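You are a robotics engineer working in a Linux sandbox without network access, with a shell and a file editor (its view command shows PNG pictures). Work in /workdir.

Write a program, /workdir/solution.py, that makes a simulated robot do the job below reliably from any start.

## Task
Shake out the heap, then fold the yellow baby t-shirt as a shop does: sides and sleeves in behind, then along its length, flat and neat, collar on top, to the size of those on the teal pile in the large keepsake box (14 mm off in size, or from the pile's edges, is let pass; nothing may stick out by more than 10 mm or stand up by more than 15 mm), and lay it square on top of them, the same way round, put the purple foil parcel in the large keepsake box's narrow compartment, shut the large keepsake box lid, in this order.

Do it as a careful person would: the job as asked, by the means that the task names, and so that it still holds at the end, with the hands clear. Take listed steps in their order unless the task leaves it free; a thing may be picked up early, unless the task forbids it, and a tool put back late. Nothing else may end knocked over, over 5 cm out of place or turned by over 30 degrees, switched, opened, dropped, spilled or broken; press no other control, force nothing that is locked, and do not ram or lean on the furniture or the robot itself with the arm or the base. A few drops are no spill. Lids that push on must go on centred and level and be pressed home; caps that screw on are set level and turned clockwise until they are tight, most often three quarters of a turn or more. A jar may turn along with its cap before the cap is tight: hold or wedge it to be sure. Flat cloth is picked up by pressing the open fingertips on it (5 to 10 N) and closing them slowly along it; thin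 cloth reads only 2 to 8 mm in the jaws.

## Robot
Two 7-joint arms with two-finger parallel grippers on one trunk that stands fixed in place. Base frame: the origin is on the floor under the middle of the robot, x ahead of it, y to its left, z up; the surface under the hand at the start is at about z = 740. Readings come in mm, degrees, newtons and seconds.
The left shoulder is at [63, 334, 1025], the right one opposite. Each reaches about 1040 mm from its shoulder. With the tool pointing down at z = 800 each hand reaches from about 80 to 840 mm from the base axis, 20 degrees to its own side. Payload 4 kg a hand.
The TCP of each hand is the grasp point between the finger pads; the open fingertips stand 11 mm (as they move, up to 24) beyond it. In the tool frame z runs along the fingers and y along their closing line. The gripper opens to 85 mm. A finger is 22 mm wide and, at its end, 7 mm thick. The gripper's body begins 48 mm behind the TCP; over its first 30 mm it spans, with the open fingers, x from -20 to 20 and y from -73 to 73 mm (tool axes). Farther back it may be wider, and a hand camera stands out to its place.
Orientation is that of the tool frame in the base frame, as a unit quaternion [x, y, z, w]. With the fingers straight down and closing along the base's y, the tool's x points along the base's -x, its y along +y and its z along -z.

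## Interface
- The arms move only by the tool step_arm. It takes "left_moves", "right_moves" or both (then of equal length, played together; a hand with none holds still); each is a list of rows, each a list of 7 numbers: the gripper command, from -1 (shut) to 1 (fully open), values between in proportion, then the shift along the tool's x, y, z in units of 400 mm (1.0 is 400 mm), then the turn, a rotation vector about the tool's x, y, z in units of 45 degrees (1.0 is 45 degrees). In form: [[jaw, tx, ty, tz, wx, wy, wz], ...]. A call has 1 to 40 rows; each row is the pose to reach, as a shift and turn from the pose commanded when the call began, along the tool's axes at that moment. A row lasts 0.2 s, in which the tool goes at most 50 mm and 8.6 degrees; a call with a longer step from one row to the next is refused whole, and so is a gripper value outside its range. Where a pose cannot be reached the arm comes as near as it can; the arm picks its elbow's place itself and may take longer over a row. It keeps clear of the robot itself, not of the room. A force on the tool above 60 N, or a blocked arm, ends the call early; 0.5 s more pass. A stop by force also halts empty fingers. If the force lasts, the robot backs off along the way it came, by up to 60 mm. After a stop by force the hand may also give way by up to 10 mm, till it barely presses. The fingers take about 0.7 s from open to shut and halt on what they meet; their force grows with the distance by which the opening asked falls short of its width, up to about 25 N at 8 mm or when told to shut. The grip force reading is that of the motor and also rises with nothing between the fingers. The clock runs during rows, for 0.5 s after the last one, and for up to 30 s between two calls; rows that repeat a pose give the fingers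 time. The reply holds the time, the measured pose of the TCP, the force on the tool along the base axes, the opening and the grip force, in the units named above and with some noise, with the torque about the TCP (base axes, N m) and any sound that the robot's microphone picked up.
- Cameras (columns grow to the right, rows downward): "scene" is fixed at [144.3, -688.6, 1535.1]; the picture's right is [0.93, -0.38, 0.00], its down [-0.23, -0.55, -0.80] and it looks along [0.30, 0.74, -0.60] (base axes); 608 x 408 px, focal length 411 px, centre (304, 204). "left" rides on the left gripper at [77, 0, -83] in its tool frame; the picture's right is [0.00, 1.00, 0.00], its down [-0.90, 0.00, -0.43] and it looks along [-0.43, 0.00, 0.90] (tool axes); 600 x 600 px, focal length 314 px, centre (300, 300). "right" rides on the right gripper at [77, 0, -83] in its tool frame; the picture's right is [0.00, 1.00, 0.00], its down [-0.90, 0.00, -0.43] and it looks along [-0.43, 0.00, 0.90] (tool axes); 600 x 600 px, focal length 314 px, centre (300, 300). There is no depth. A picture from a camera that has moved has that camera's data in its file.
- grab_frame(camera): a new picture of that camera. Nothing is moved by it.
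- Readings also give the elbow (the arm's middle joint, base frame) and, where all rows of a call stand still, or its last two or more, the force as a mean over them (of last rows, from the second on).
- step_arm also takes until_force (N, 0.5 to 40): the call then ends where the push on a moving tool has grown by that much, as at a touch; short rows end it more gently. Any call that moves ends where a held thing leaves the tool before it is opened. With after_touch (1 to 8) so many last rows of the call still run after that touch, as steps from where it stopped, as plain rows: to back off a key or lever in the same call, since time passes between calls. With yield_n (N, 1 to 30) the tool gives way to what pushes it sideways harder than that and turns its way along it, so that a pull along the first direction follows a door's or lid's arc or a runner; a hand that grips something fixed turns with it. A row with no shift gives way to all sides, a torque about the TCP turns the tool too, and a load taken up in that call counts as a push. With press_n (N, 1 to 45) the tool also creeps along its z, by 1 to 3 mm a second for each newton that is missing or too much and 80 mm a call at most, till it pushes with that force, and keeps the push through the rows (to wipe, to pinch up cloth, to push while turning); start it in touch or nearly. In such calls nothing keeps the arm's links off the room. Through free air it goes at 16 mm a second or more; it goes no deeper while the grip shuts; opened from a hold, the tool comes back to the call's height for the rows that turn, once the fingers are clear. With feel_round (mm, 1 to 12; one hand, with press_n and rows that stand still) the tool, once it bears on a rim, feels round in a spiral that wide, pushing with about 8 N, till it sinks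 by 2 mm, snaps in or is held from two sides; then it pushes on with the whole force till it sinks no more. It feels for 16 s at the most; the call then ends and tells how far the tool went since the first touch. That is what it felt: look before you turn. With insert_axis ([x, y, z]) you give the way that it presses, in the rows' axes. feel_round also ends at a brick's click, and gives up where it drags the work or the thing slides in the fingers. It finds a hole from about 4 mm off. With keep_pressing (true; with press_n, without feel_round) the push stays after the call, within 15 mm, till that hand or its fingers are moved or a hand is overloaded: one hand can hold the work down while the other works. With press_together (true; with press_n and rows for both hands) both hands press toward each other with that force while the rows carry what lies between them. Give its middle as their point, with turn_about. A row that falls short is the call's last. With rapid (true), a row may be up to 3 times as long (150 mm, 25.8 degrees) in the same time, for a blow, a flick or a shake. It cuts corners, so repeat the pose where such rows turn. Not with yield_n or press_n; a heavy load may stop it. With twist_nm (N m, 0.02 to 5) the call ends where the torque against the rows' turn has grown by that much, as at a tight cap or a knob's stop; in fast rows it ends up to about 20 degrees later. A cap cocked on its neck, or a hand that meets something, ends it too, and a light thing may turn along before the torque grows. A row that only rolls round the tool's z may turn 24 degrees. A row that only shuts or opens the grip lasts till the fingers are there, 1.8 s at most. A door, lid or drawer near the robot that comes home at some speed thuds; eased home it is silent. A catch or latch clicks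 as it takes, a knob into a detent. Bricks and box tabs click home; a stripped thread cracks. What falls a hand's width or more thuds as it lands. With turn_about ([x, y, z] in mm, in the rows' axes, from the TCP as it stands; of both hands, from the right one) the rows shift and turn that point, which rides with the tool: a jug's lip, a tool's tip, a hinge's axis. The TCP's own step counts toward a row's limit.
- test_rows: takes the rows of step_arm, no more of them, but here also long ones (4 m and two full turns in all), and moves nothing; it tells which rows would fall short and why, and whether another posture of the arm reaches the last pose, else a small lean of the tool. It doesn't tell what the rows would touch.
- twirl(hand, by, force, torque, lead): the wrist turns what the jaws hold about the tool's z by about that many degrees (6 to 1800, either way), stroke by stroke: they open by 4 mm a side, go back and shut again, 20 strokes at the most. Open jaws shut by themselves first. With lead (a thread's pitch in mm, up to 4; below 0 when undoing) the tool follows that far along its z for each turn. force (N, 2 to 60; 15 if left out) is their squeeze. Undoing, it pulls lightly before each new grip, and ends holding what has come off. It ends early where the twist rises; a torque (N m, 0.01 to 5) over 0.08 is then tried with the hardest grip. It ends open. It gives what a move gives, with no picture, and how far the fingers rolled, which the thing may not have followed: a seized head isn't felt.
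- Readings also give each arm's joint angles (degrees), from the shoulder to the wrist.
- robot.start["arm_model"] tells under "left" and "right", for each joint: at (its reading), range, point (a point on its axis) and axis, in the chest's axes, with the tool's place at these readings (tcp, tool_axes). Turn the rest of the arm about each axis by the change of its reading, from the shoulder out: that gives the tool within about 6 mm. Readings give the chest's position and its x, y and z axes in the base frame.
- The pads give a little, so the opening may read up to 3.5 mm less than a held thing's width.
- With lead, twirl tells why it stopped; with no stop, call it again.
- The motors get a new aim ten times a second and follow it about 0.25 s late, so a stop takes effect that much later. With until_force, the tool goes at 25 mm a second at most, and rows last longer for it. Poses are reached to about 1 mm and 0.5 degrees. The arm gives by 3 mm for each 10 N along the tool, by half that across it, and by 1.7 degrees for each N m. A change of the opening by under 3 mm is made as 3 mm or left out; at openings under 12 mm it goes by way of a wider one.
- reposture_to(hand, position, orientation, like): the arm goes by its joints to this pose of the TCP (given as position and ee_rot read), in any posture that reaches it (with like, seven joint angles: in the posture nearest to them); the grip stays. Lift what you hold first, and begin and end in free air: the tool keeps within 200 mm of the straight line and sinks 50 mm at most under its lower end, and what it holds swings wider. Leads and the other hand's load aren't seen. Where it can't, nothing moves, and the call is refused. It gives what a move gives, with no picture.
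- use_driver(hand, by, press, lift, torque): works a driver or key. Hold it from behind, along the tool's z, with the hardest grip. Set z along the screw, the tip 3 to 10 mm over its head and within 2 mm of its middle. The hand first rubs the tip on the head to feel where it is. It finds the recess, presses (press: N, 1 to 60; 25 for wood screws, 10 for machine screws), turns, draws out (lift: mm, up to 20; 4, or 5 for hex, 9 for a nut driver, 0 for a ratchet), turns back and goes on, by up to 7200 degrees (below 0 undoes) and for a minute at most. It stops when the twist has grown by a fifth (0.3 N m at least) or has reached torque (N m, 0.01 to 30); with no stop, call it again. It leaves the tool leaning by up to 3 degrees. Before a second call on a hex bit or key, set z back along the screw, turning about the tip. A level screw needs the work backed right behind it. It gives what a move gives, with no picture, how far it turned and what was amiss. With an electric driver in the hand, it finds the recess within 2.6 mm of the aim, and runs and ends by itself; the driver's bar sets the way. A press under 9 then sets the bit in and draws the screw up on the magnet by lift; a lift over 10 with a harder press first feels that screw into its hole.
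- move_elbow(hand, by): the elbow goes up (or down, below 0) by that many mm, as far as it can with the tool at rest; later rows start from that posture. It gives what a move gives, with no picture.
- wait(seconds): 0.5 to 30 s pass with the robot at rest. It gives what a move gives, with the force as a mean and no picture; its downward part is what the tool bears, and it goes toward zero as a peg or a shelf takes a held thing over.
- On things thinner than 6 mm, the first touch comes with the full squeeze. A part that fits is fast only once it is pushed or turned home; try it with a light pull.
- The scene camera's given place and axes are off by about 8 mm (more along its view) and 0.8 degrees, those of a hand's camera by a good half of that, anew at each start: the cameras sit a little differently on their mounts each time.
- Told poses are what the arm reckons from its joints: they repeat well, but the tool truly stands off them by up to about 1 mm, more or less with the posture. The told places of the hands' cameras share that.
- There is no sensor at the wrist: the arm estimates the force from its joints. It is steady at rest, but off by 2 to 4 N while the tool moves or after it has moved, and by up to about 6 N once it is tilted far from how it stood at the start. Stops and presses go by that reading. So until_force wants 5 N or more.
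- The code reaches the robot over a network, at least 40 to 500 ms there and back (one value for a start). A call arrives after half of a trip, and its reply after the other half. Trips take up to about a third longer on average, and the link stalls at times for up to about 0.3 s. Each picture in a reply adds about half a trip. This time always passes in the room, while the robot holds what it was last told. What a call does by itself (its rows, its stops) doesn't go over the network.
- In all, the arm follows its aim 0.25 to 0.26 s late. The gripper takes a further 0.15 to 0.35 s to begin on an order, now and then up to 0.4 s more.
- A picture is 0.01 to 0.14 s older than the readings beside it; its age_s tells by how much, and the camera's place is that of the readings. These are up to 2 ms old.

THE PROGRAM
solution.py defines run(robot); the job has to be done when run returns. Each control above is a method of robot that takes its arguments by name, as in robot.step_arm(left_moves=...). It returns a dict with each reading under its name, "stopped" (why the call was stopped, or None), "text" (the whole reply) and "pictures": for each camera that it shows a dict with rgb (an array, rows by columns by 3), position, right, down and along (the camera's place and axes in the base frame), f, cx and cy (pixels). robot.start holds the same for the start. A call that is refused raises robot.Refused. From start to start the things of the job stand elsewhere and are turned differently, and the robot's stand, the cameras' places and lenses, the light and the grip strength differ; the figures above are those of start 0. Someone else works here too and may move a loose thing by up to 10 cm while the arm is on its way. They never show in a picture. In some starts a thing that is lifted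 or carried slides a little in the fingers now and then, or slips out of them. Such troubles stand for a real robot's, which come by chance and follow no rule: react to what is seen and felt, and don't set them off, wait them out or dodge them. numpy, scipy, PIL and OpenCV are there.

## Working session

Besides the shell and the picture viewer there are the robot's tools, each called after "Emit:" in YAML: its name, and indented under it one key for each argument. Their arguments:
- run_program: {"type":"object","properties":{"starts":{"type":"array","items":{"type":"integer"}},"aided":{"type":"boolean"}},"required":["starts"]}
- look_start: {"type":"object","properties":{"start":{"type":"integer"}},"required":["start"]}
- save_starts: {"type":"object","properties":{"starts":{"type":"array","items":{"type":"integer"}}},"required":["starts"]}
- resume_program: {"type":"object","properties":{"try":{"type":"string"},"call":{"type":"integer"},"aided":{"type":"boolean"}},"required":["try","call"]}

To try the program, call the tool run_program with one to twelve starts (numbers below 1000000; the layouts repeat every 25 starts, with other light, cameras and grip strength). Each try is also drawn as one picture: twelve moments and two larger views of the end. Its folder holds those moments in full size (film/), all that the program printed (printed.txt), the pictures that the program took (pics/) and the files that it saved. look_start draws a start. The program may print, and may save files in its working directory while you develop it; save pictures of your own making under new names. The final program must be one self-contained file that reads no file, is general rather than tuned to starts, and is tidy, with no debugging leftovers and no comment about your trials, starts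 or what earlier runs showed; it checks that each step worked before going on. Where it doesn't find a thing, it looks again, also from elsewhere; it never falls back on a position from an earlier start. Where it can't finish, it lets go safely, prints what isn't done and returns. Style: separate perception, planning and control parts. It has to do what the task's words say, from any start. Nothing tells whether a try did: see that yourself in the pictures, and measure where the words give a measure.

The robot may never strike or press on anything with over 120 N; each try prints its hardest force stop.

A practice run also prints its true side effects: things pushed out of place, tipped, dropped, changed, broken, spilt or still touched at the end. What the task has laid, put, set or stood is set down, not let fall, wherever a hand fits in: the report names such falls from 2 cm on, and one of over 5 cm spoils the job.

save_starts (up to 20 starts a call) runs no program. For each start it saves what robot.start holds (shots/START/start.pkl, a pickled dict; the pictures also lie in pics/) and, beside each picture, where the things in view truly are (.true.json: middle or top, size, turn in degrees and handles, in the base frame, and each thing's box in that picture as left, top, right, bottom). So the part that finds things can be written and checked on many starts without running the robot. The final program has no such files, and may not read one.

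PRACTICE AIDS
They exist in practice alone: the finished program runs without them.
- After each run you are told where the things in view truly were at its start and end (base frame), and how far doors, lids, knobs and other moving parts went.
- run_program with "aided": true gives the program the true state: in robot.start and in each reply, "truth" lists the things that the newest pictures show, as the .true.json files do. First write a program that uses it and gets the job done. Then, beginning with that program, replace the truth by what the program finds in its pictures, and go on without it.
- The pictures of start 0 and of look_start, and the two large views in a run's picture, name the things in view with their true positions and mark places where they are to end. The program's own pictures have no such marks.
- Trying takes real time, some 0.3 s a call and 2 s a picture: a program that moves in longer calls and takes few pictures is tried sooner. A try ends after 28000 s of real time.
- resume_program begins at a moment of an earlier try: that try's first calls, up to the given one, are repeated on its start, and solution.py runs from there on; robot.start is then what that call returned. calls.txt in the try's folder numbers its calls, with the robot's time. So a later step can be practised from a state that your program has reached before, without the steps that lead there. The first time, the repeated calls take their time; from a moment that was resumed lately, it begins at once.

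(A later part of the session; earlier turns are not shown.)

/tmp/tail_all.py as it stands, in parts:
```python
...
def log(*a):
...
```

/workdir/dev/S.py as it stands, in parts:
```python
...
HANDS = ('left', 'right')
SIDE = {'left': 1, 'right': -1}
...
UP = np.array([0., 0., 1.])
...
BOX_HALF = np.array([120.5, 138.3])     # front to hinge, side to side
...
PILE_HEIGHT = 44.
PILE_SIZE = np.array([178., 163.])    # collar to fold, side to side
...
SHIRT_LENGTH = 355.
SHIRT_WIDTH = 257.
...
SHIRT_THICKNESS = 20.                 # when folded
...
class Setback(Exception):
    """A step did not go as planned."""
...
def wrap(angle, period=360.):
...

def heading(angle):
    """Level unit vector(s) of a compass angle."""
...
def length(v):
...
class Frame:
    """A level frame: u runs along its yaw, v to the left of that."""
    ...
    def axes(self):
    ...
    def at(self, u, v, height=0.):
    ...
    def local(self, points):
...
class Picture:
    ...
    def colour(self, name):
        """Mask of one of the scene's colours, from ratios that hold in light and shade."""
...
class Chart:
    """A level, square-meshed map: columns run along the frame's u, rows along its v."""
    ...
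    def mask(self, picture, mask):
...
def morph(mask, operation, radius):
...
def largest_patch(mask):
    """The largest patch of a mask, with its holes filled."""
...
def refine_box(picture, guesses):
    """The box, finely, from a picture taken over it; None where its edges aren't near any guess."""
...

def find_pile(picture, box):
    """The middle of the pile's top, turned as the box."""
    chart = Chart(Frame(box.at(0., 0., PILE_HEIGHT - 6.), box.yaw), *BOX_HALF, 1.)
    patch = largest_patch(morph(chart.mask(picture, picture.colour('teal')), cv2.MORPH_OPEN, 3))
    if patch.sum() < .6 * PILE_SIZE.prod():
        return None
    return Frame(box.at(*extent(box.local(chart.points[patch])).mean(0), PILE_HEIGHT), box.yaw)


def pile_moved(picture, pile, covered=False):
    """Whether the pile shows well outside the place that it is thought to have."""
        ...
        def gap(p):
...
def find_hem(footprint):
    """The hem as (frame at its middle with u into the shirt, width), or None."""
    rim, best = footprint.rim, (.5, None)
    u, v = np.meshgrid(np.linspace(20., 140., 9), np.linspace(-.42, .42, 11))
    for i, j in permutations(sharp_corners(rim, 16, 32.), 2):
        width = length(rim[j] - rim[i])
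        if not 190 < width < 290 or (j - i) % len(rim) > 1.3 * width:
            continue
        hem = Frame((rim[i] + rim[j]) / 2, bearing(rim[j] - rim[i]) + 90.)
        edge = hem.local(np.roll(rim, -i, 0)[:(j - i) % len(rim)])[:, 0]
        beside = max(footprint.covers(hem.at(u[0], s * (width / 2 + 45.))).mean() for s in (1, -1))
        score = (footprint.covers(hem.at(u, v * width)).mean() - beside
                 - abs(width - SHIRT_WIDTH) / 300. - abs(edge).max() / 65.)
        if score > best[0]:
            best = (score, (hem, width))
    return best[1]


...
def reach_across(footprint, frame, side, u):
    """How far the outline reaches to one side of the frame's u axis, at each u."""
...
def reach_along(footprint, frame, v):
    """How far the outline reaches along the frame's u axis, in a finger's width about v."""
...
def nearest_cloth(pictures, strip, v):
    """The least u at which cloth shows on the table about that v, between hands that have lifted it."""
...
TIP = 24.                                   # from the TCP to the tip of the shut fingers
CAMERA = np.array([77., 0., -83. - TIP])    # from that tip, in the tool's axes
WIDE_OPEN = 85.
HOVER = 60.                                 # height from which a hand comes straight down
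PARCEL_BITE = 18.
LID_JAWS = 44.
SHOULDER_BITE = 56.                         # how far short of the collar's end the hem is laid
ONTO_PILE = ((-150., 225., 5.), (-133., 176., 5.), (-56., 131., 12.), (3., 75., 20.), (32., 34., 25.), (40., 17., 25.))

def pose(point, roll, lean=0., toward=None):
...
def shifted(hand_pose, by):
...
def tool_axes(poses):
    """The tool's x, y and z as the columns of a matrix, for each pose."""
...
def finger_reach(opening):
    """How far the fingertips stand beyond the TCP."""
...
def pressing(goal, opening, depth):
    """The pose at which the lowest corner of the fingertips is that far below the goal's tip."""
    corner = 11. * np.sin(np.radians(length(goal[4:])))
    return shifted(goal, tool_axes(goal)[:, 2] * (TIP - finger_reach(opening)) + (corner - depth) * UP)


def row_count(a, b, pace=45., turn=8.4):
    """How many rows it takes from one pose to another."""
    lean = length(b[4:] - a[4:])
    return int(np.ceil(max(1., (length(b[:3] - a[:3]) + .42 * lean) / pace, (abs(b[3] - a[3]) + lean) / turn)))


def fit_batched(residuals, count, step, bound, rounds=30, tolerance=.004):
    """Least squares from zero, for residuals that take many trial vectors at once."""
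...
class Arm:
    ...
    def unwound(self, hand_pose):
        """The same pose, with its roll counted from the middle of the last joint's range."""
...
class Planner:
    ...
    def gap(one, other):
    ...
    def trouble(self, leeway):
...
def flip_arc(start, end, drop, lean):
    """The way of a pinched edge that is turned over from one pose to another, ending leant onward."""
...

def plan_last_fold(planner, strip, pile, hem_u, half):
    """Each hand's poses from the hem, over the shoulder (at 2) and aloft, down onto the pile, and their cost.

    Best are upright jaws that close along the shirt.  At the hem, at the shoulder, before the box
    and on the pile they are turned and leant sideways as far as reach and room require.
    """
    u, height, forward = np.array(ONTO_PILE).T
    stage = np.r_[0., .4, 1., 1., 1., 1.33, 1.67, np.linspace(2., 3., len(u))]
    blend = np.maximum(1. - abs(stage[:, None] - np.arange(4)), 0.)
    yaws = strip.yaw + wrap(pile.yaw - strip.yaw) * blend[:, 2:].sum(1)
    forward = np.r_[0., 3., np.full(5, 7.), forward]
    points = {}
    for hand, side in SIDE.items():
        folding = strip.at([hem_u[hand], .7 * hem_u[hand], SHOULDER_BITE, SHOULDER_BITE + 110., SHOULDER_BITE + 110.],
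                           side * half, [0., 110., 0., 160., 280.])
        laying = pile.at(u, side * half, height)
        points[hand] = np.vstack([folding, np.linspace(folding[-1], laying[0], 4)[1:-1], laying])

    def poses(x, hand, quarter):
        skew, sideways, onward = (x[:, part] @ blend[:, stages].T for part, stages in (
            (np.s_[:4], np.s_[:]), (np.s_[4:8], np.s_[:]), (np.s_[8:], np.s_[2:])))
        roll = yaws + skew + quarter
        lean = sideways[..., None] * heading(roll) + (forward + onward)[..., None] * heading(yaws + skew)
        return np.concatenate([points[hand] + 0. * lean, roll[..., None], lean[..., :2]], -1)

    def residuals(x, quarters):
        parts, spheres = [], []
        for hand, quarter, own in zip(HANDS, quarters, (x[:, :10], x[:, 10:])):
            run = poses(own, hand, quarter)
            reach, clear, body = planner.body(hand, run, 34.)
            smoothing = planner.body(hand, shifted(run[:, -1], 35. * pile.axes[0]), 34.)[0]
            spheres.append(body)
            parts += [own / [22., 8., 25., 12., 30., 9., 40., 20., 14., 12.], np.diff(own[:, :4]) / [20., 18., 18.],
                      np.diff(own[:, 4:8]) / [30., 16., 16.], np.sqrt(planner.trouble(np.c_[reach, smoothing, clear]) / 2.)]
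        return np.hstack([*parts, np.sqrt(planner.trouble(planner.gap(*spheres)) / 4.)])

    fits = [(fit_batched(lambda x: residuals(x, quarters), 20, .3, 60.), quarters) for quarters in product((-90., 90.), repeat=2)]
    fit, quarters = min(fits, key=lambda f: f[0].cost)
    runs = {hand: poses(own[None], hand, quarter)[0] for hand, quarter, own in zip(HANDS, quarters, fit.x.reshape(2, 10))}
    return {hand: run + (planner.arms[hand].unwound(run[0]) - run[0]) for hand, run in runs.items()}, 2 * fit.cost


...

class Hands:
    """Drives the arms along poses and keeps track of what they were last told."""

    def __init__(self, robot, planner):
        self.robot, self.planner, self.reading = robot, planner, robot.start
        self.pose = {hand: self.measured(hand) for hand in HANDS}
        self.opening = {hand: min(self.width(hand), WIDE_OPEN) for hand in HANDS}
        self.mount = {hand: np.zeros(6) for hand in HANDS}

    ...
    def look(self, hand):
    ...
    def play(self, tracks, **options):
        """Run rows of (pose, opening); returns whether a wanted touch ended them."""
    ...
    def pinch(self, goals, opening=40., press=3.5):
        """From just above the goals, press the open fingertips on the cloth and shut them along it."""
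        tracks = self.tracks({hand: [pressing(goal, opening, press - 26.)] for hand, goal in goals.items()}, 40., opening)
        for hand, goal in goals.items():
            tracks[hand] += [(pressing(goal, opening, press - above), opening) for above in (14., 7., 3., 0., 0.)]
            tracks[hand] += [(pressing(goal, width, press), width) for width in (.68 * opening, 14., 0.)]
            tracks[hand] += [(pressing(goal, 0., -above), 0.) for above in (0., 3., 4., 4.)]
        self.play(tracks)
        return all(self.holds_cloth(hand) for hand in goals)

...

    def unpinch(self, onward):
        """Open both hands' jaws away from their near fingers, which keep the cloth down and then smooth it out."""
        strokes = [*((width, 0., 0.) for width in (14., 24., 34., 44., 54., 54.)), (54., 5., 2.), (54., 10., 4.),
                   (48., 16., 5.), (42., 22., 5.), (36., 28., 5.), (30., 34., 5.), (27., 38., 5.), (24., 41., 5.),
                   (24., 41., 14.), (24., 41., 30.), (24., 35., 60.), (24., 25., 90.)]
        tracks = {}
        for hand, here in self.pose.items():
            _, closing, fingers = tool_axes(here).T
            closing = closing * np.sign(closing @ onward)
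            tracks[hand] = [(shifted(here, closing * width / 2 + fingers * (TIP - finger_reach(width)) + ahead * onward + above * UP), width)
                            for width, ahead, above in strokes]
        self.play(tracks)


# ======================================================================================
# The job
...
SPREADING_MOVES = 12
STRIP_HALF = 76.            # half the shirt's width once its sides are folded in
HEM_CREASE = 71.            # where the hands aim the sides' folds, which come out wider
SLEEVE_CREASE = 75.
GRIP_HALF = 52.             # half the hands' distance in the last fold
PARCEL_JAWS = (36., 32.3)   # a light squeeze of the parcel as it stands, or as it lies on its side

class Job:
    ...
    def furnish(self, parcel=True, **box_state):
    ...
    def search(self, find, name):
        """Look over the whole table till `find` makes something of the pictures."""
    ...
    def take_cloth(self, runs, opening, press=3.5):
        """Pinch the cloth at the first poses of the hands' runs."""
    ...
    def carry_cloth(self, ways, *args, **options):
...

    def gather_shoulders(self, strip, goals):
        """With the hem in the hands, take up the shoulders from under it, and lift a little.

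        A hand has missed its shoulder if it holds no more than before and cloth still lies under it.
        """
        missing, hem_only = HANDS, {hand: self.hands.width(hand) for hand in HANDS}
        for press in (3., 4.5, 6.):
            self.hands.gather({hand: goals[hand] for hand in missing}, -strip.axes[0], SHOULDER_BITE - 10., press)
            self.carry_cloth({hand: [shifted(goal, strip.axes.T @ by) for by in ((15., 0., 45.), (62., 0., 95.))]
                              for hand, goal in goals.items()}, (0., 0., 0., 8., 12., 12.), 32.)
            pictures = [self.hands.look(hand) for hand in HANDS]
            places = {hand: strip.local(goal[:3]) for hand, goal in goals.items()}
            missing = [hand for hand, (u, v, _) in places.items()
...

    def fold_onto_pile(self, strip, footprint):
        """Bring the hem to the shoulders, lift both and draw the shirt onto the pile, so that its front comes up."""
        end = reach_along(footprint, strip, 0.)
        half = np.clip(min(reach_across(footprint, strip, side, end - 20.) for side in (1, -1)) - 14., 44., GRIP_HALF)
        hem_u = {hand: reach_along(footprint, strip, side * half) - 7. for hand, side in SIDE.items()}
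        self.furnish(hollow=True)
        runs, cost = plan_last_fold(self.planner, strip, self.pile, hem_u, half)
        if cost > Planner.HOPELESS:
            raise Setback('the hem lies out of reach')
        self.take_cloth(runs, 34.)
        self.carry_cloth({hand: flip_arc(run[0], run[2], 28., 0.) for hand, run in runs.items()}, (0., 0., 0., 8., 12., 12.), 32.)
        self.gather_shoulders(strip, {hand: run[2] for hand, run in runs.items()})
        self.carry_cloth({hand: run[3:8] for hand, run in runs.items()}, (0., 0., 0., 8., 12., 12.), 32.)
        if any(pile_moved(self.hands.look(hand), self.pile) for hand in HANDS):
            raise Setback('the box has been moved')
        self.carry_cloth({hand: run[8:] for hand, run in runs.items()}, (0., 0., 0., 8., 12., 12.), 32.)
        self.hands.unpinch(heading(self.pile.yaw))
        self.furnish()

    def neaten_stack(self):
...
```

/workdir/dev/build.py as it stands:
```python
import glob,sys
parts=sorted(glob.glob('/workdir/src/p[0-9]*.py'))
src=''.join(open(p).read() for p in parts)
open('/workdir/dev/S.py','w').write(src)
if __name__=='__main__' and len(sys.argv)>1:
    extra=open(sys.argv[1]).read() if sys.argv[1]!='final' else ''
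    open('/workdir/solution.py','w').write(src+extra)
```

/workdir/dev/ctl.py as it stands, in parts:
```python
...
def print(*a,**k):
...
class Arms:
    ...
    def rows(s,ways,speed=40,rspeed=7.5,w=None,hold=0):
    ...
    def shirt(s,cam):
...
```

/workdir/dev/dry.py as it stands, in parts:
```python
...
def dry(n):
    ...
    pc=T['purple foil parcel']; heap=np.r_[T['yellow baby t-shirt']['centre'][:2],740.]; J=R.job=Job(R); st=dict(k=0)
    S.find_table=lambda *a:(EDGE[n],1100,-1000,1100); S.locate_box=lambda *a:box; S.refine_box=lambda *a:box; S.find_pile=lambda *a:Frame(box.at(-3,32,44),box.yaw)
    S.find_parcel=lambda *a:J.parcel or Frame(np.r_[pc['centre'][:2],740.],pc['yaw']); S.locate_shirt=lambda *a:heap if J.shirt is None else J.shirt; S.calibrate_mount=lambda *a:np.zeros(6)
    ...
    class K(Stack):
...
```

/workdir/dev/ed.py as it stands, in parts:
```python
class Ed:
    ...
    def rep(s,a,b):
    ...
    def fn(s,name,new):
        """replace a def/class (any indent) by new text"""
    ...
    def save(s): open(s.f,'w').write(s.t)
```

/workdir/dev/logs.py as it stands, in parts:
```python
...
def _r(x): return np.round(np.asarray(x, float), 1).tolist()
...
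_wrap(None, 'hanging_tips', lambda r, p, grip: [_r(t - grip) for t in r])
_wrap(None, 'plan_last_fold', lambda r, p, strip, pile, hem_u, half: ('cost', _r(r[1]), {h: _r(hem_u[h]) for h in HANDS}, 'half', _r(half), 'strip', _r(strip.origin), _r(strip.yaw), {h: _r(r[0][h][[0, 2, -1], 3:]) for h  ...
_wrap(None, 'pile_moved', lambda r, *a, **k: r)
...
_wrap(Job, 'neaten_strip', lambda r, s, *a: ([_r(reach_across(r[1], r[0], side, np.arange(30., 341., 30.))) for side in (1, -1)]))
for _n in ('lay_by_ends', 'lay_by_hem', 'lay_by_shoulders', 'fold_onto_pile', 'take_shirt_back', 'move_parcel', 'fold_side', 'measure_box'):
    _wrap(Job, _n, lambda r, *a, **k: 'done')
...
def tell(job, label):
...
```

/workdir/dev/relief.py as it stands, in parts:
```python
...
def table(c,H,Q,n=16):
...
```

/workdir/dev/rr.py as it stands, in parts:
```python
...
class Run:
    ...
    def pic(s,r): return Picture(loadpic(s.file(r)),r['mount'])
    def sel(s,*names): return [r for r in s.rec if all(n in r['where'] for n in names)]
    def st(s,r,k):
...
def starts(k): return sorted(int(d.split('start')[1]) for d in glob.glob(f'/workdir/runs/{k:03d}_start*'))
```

View /workdir/view/a.png

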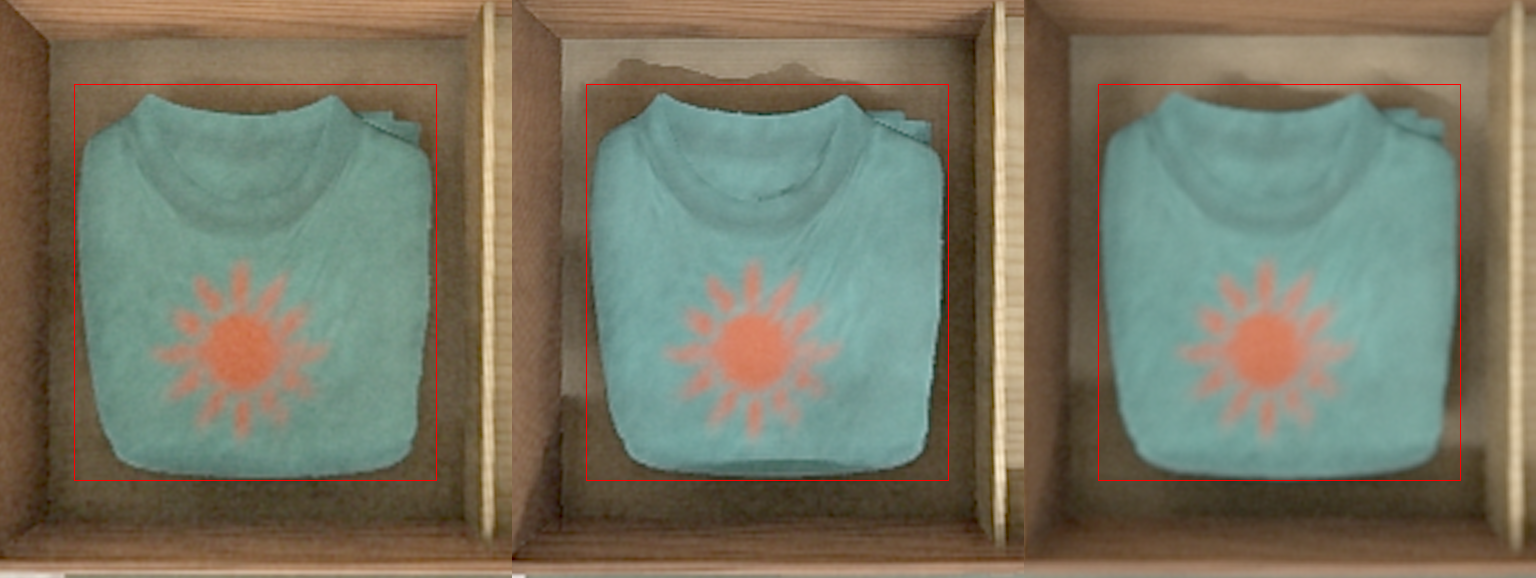

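```bash
cd /workdir/dev; python3 - <<'EOF'
from ed import Ed
e=Ed(1)
e.fn('find_pile','''
def find_pile(picture, box):
    """The middle of the pile's top, turned as the box."""
    chart = Chart(Frame(box.at(0., 0., PILE_HEIGHT - .7 * SHIRT_THICKNESS), box.yaw), *BOX_HALF, 1.)
    patch = largest_patch(morph(chart.mask(picture, picture.colour('teal')), cv2.MORPH_OPEN, 1))
    if patch.sum() < .6 * PILE_SIZE.prod():
        return None
    return Frame(box.at(*extent(box.local(chart.points[patch]), .03).mean(0), PILE_HEIGHT), box.yaw)
''')
e.fn('extent','''
def extent(local, stray=.3):
    """Low and high bounds in u and v of a patch's points, that percentage of stray ones left out."""
    return np.percentile(local[:, :2], [stray, 100. - stray], axis=0)
''')
e.rep("    rim, best = footprint.rim, (.5, None)\n","    rim, best = footprint.rim, (.5 if footprint.area < .8 * SHIRT_LENGTH * SHIRT_WIDTH else .25, None)\n")
e.save()

e=Ed(2)
e.rep("SHOULDER_BITE = 56.                         # how far short of the collar's end the hem is laid\n",
"SHOULDER_BITE = 54.                         # how much of the collar's end is taken into the jaws\nLAYERS = 6.5                                # thickness of hem and shoulder, pressed together\n")
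e.rep("ONTO_PILE = ((-150., 225., 5.), (-133., 176., 5.), (-56., 131., 12.), (3., 75., 20.), (32., 34., 25.), (40., 17., 25.))",
      "ONTO_PILE = ((-147., 227., 5.), (-130., 178., 5.), (-53., 133., 12.), (6., 77., 20.), (35., 34., 25.), (43., 17., 25.))")
e.rep('''def row_count(''','''def straddling(upright, leant, opening, height):
    """The pose whose far finger stays on the layers at `upright`, while the near one is that high over the table.

    The hand leans toward `leant` as far as the step between the two fingers needs it.
    """
    turn = leant - upright
    tilt = np.degrees(np.arcsin(min(LAYERS / (opening + FINGER_THICKNESS), 1.)))
    tilted = upright + turn * min(tilt / length(turn[4:]), 1.)
    across, closing, fingers = tool_axes(tilted).T
    closing = closing * np.sign(closing[:2] @ turn[4:])
    far = fingers * (finger_reach(opening) - TIP) + closing * opening / 2
    lowest = far[2] - closing[2] * (opening + FINGER_THICKNESS) - FINGER_WIDTH / 2 * abs(across[2])
    return shifted(tilted, np.r_[-far[:2], height - lowest])


def row_count(''')
e.rep("corner = 11. * np.sin","corner = FINGER_WIDTH / 2 * np.sin")
e.rep("WIDE_OPEN = 85.\n","WIDE_OPEN = 85.\nFINGER_WIDTH = 22.\nFINGER_THICKNESS = 7.\n")
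e.fn('plan_last_fold','''
def plan_last_fold(planner, strip, pile, hem_u, half):
    """Each hand's poses from the hem, over the shoulder (upright at 2, leant at 3) and aloft, down onto the pile.

    Best are upright jaws that close along the shirt.  At the hem, at the shoulder, before the box
    and on the pile they are turned and leant sideways as far as reach and room require.
    """
    u, height, forward = np.array(ONTO_PILE).T
    stage = np.r_[0., .4, 1., 1., 1., 1., 1.33, 1.67, np.linspace(2., 3., len(u))]
    blend = np.maximum(1. - abs(stage[:, None] - np.arange(4)), 0.)
    yaws = strip.yaw + wrap(pile.yaw - strip.yaw) * blend[:, 2:].sum(1)
    forward = np.r_[0., 0., 0., 20., np.full(4, 7.), forward]
    onward_blend = np.c_[np.arange(len(stage)) == 3, blend[:, 2:]]
    points = {}
    for hand, side in SIDE.items():
        folding = strip.at([hem_u[hand], .7 * hem_u[hand], *(SHOULDER_BITE + np.array([0., 0., 110., 110.]))],
                           side * half, [0., 110., 0., 0., 160., 280.])
        laying = pile.at(u, side * half, height)
        points[hand] = np.vstack([folding, np.linspace(folding[-1], laying[0], 4)[1:-1], laying])

    def poses(x, hand, quarter):
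        skew, sideways, onward = x[:, :4] @ blend.T, x[:, 4:8] @ blend.T, x[:, 8:] @ onward_blend.T
        roll = yaws + skew + quarter
        lean = sideways[..., None] * heading(roll) + (forward + onward)[..., None] * heading(yaws + skew)
        return np.concatenate([points[hand] + 0. * lean, roll[..., None], lean[..., :2]], -1)

    def residuals(x, quarters):
        parts, spheres = [], []
        for hand, quarter, own in zip(HANDS, quarters, np.hsplit(x, 2)):
            run = poses(own, hand, quarter)
            reach, clear, body = planner.body(hand, run, 34.)
            smoothing = planner.body(hand, shifted(run[:, -1], 35. * pile.axes[0]), 34.)[0]
            spheres.append(body)
            parts += [own / [22., 8., 25., 12., 30., 9., 40., 20., 5., 14., 12.], np.diff(own[:, :4]) / [20., 18., 18.],
                      np.diff(own[:, 4:8]) / [30., 16., 16.], np.sqrt(planner.trouble(np.c_[reach, smoothing, clear]) / 2.)]
        return np.hstack([*parts, np.sqrt(planner.trouble(planner.gap(*spheres)) / 4.)])

    fits = [(fit_batched(lambda x: residuals(x, quarters), 22, .3, 60.), quarters) for quarters in product((-90., 90.), repeat=2)]
    fit, quarters = min(fits, key=lambda f: f[0].cost)
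    if 2 * fit.cost > planner.HOPELESS:
        raise Setback('the hem lies out of reach')
    runs = {hand: poses(own[None], hand, quarter)[0] for hand, quarter, own in zip(HANDS, quarters, fit.x.reshape(2, -1))}
    return {hand: run + (planner.arms[hand].unwound(run[0]) - run[0]) for hand, run in runs.items()}
''')
e.save()

e=Ed(3)
e.fn('gather','''
    def scoop(self, uprights, leants, opening, press=3.):
        """Let the held edge lie and pin it with the far fingers, while the near ones push up what reaches out below it."""
        closing = [*((width, -press) for width in np.arange(opening, 11., -4.)), (0., -press), (0., -press),
                   *((0., height) for height in (0., 2., 4., 5., 5.))]
        tracks = {}
        for hand, upright in uprights.items():
            here, leant = self.pose[hand], leants[hand]
            spread = [straddling(upright, leant, opening, height) for height in (22., 22., 22., 12., 5., 1., -press, -press)]
            tracks[hand] = [(here, 0.), (here, 18.), (shifted(here + .25 * (spread[0] - here), 8. * UP), 18.)]
            tracks[hand] += [(at, opening) for at in spread]
            tracks[hand] += jaws_ahead([(straddling(upright, leant, max(width, 6.), height), width) for width, height in closing])
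        self.play(tracks)
''')
e.fn('unpinch','''
    def unpinch(self, onward):
        """Open both hands' jaws away from their near fingers, which keep the cloth down and then smooth it out."""
        strokes = [*((width, 0., 0.) for width in np.arange(14., 55., 8.)), (54., 5., 2.), (54., 10., 4.),
                   (48., 16., 5.), (42., 22., 5.), (36., 28., 5.), (30., 34., 5.), (27., 38., 5.), (24., 41., 5.),
                   (24., 41., 14.), (24., 41., 30.), (24., 35., 60.), (24., 25., 90.)]
        tracks = {}
        for hand, here in self.pose.items():
            _, closing, fingers = tool_axes(here).T
            closing = closing * np.sign(closing @ onward)
            tracks[hand] = [(here, 14.)] + jaws_ahead(
                [(shifted(here, closing * (width - 14.) / 2 + fingers * (TIP - finger_reach(width)) + ahead * onward + above * UP), width)
                 for width, ahead, above in strokes])
        self.play(tracks)
''')
e.rep('''class Hands:''','''def jaws_ahead(rows):
    """Rows of (pose, opening) with each opening asked for a row early, since the jaws lag the arm."""
    return [(at, opening) for (at, _), (_, opening) in zip(rows, rows[1:] + rows[-1:])]


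class Hands:''')
e.rep('''"""From just above the goals, press the open fingertips on the cloth and shut them along it."""''','''"""From just above the goals, press the open fingertips on the cloth, shut them along it and ease off."""''')
e.save()

e=Ed(4)
e.rep("STRIP_HALF = 76. ","STRIP_HALF = 74. ").rep("HEM_CREASE = 71. ","HEM_CREASE = 67. ").rep("SLEEVE_CREASE = 75.","SLEEVE_CREASE = 71.").rep("GRIP_HALF = 52. ","GRIP_HALF = 50. ")
e.fn('gather_shoulders','''
    def gather_shoulders(self, strip, runs):
        """With the hem in the hands, take up the shoulders from under it, and lift a little.

        A hand has missed its shoulder if it holds no more than before and cloth still lies under it.
        """
        hem_only = {hand: self.hands.width(hand) for hand in HANDS}
        self.hands.scoop({hand: run[2] for hand, run in runs.items()}, {hand: run[3] for hand, run in runs.items()}, SHOULDER_BITE + 6.)
        self.carry_cloth({hand: [shifted((2 * run[2] + run[3]) / 3, by @ strip.axes) for by in ((15., 0., 45.), (62., 0., 95.))]
                          for hand, run in runs.items()}, GENTLE_SLACK, 32.)
        pictures = [self.hands.look(hand) for hand in HANDS]
        for hand, run in runs.items():
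            if nearest_cloth(pictures, strip, strip.local(run[2, :3])[1]) < 30. and self.hands.width(hand) < hem_only[hand] + 1.8:
                raise Setback('the shoulders were not caught')
''')
e.fn('fold_onto_pile','''
    def fold_onto_pile(self, strip, footprint):
        """Bring the hem to the shoulders, lift both and draw the shirt onto the pile, so that its front comes up."""
        end = reach_along(footprint, strip, 0.)
        half = np.clip(min(reach_across(footprint, strip, side, end - 20.) for side in (1, -1)) - 12., 46., GRIP_HALF)
        hem_u = {hand: reach_along(footprint, strip, side * half) - 12. for hand, side in SIDE.items()}
        self.furnish(hollow=True)
        runs = plan_last_fold(self.planner, strip, self.pile, hem_u, half)
        self.take_cloth(runs, 39.)
        self.carry_cloth({hand: flip_arc(run[0], shifted(run[2], 2. * strip.axes[0]), 12., 0.) for hand, run in runs.items()},
                         GENTLE_SLACK, 32.)
        self.gather_shoulders(strip, runs)
        self.carry_cloth({hand: run[4:9] for hand, run in runs.items()}, GENTLE_SLACK, 32.)
        if any(pile_moved(self.hands.look(hand), self.pile) for hand in HANDS):
            raise Setback('the box has been moved')
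        self.carry_cloth({hand: run[9:] for hand, run in runs.items()}, GENTLE_SLACK, 32.)
        self.hands.unpinch(heading(self.pile.yaw))
        self.furnish()
''')
e.rep("PARCEL_JAWS = (","GENTLE_SLACK = (0., 0., 0., 8., 12., 12.)\nPARCEL_JAWS = (")
e.save()
s=open('logs.py').read()
s=s.replace("('cost', _r(r[1]), {h: _r(hem_u[h])","({h: _r(hem_u[h])").replace("_r(r[0][h][[0, 2, -1], 3:])","_r(r[h][[0, 2, 3, -1], 3:])")
s+='''
_old_gs = Job.gather_shoulders
def _gs(self, strip, runs):
    try: return _old_gs(self, strip, runs)
    finally: tell(self, 'lift')
Job.gather_shoulders = _gs
'''
open('logs.py','w').write(s)
EOF
cat > t65.py <<'EOF'
from rr import *
import re
for k in (27,):
  for n in starts(k):
    R=Run(n,f'{k:03d}'); rs=[r for r in R.sel('measure_box') if 'shut_lid' not in r['where'] and 'stow_parcel' not in r['where']]
    r=rs[1] if len(rs)>1 else rs[0]; p=R.pic(r); box=refine_box(p,[R.st(r,'box')]); pile=find_pile(p,box); old=R.st(rs[-1],'pile')
    m=re.search(r'teal (\[\[.*\]\])',open(R.dir+'/log.txt').read())
    print(n,old.local(pile.origin)[:2],m and m[1])
EOF
python3 t65.py; grep -n "gather\|plan_last\|def " dry.py | head -40
```

```text
4100 [1.6 0.9] [[3, 0], [7, -4]]
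12:    def __init__(s,n):
17:    def reply(s,stopped=None):
22:    def where(s):
28:    def step_arm(s,left_moves=None,right_moves=None,rapid=False,until_force=None):
58:    def reposture_to(s,hand,position,orientation,like):
60:    def move_elbow(s,hand,by): return s.reply()
61:    def wait(s,seconds): return s.reply()
62:    def grab_frame(s,camera):
64:def poly_fp(pts,printed=0):
71:def sym(l,r): return np.array(l+[(u,-v) for u,v in r[::-1]],float)
72:def dry(n):
79:        def __init__(s,*a): s.errors=dict(shape=.5,size=5.); s.errors['standing up']=[19,14,10][min(st.setdefault('s',0),2)]; st['s']+=1; s.surface=np.array([[-55.,0,25],[0,0,25],[50,45,25]])
80:        def bumps(s,*a): return [(-40,40),(60,-40),(-56,-48),(66,48)]
83:    def fp(*a):
93:    def put():Traceback (most recent call last):
  File "/workdir/dev/t65.py", line 8, in <module>
    print(n,old.local(pile.origin)[:2],m and m[1])
            ^^^^^^^^^
AttributeError: 'NoneType' object has no attribute 'local'
```

```bash
cd /workdir/dev; sed -i 's/old=R.st(rs\[-1\],.pile.)/old=find_old(p,box)/' t65.py; sed -i '2a def find_old(picture,box):\n    chart = Chart(Frame(box.at(0., 0., PILE_HEIGHT - 6.), box.yaw), *BOX_HALF, 1.); patch = largest_patch(morph(chart.mask(picture, picture.colour("teal")), cv2.MORPH_OPEN, 3)); return Frame(box.at(*extent(box.local(chart.points[patch])).mean(0), PILE_HEIGHT), box.yaw)' t65.py; python3 t65.py; sed -n 72,125p dry.py
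```

```text
4100 [1.5 0.9] [[3, 0], [7, -4]]
4101 [1. 1.] [[3, 1], [10, -7]]
4102 [0.5 1. ] [[3, 0], [9, 4]]
4103 [1.  1.5] [[2, -1], [8, -5]]
4105 [0.3 0.5] [[2, -1], [7, 1]]
4106 [1. 1.] [[3, -1], [8, 0]]
4107 [1.  0.5] [[4, 0], [11, 5]]
4108 [1.  0.5] [[2, -1], [9, 5]]
4109 [1.5 1. ] [[4, -1], [9, -6]]
4110 [1.5 1. ] [[3, 0], [8, -7]]
4113 [1.  0.5] [[1, -4], [6, -6]]
4114 [0.5 0.5] [[3, 1], [10, 5]]
def dry(n):
    R=Fake(n); T=R.T; nar=T["large keepsake box's narrow compartment"]; a=nar['yaw']+90; box=Frame(np.array(nar['top'])+101*heading(a+90),a); box.origin[2]=740
    pc=T['purple foil parcel']; heap=np.r_[T['yellow baby t-shirt']['centre'][:2],740.]; J=R.job=Job(R); st=dict(k=0)
    S.find_table=lambda *a:(EDGE[n],1100,-1000,1100); S.locate_box=lambda *a:box; S.refine_box=lambda *a:box; S.find_pile=lambda *a:Frame(box.at(-3,32,44),box.yaw)
    S.find_parcel=lambda *a:J.parcel or Frame(np.r_[pc['centre'][:2],740.],pc['yaw']); S.locate_shirt=lambda *a:heap if J.shirt is None else J.shirt; S.calibrate_mount=lambda *a:np.zeros(6)
    S.pile_moved=lambda *a,**k:False; S.nearest_cloth=lambda *a:130.; S.parcel_in_slot=S.lid_is_shut=lambda *a:True
    class K(Stack):
        def __init__(s,*a): s.errors=dict(shape=.5,size=5.); s.errors['standing up']=[19,14,10][min(st.setdefault('s',0),2)]; st['s']+=1; s.surface=np.array([[-55.,0,25],[0,0,25],[50,45,25]])
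        def bumps(s,*a): return [(-40,40),(60,-40),(-56,-48),(66,48)]
    S.Stack=K
    S.hanging_tips=lambda p,g:[g+[45,50,-DROP]]
    def fp(*a):
        k=st['k']; st['k']+=1; L=J.lane; O=Frame(L.at(55,0),L.yaw)
        if SHOULDER and k==2: return poly_fp(O.at(*sym(*[[(a,b) if a<355 else (310,b) for a,b in FULL]]*2).T))
        if SHOULDER and k==3: return poly_fp(Frame(L.at(400,0),L.yaw+180).at(*sym(FULL,FULL).T),300)
        if SHOULDER and k>3: k-=2
        if k==0: return poly_fp([heap+d for d in ([-35,-95,0],[25,-105,0],[90,-50,0],[95,70,0],[0,85,0],[-70,80,0],[-60,-20,0])])
        if k==1: return poly_fp(L.at(*sym(*[[(70,0),(70,128),(290,128),(300,180),(350,175),(300,0)]]*2).T),300)
        return poly_fp(O.at(*[sym(FULL,FULL),sym(FULL,CORNER),sym(FULL,FOLDED),sym(CORNER,FOLDED),sym(FOLDED,FOLDED),sym(NEAT,NEAT),sym(NEAT,NEAT)][k-2].T))
    S.Footprint=fp
    op=J.put_down_cloth
    def put():
        if sys.exc_info()[1]: import traceback; print('   SETBACK',sys.exc_info()[1],[x.name for x in traceback.extract_tb(sys.exc_info()[2])]); raise Setback('x') if 0 else KeyError
        op()
    J.put_down_cloth=put
    t=time.time(); err=''
    try:
        for f in STEPS:
            R.held=38.8 if f=='stow_parcel' else 3.
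            getattr(J,f)()
    except (Setback,KeyError) as e:
        import traceback; err='FAIL %s @ %s'%(e,'>'.join(x.name for x in traceback.extract_tb(sys.exc_info()[2])[1:]))
    print(n,'lane',J.lane.origin,J.lane.yaw,'boxleft %.0f'%box.at(0,138)[1],'yaw %.0f'%wrap(box.yaw),'parcel',J.lane.local(np.array(pc['centre']))[:2],'calls',R.n,'t %.0f cpu %.0f drift %.0f'%(R.t,time.time()-t,R.drift),err,flush=True)
    for i in R.issues[:5]: print('    ',*i)
    return J,R
import os; DROP=float(os.environ.get('DROP',345)); SHOULDER=True; ELBOW=True; STEPS=['survey','stack_shirt','stow_parcel','shut_lid']
if __name__=='__main__':
    if sys.argv[1]!='all': STEPS=['survey']+sys.argv[1].split(',')
    for n in map(int,sys.argv[2:]): dry(n)
```

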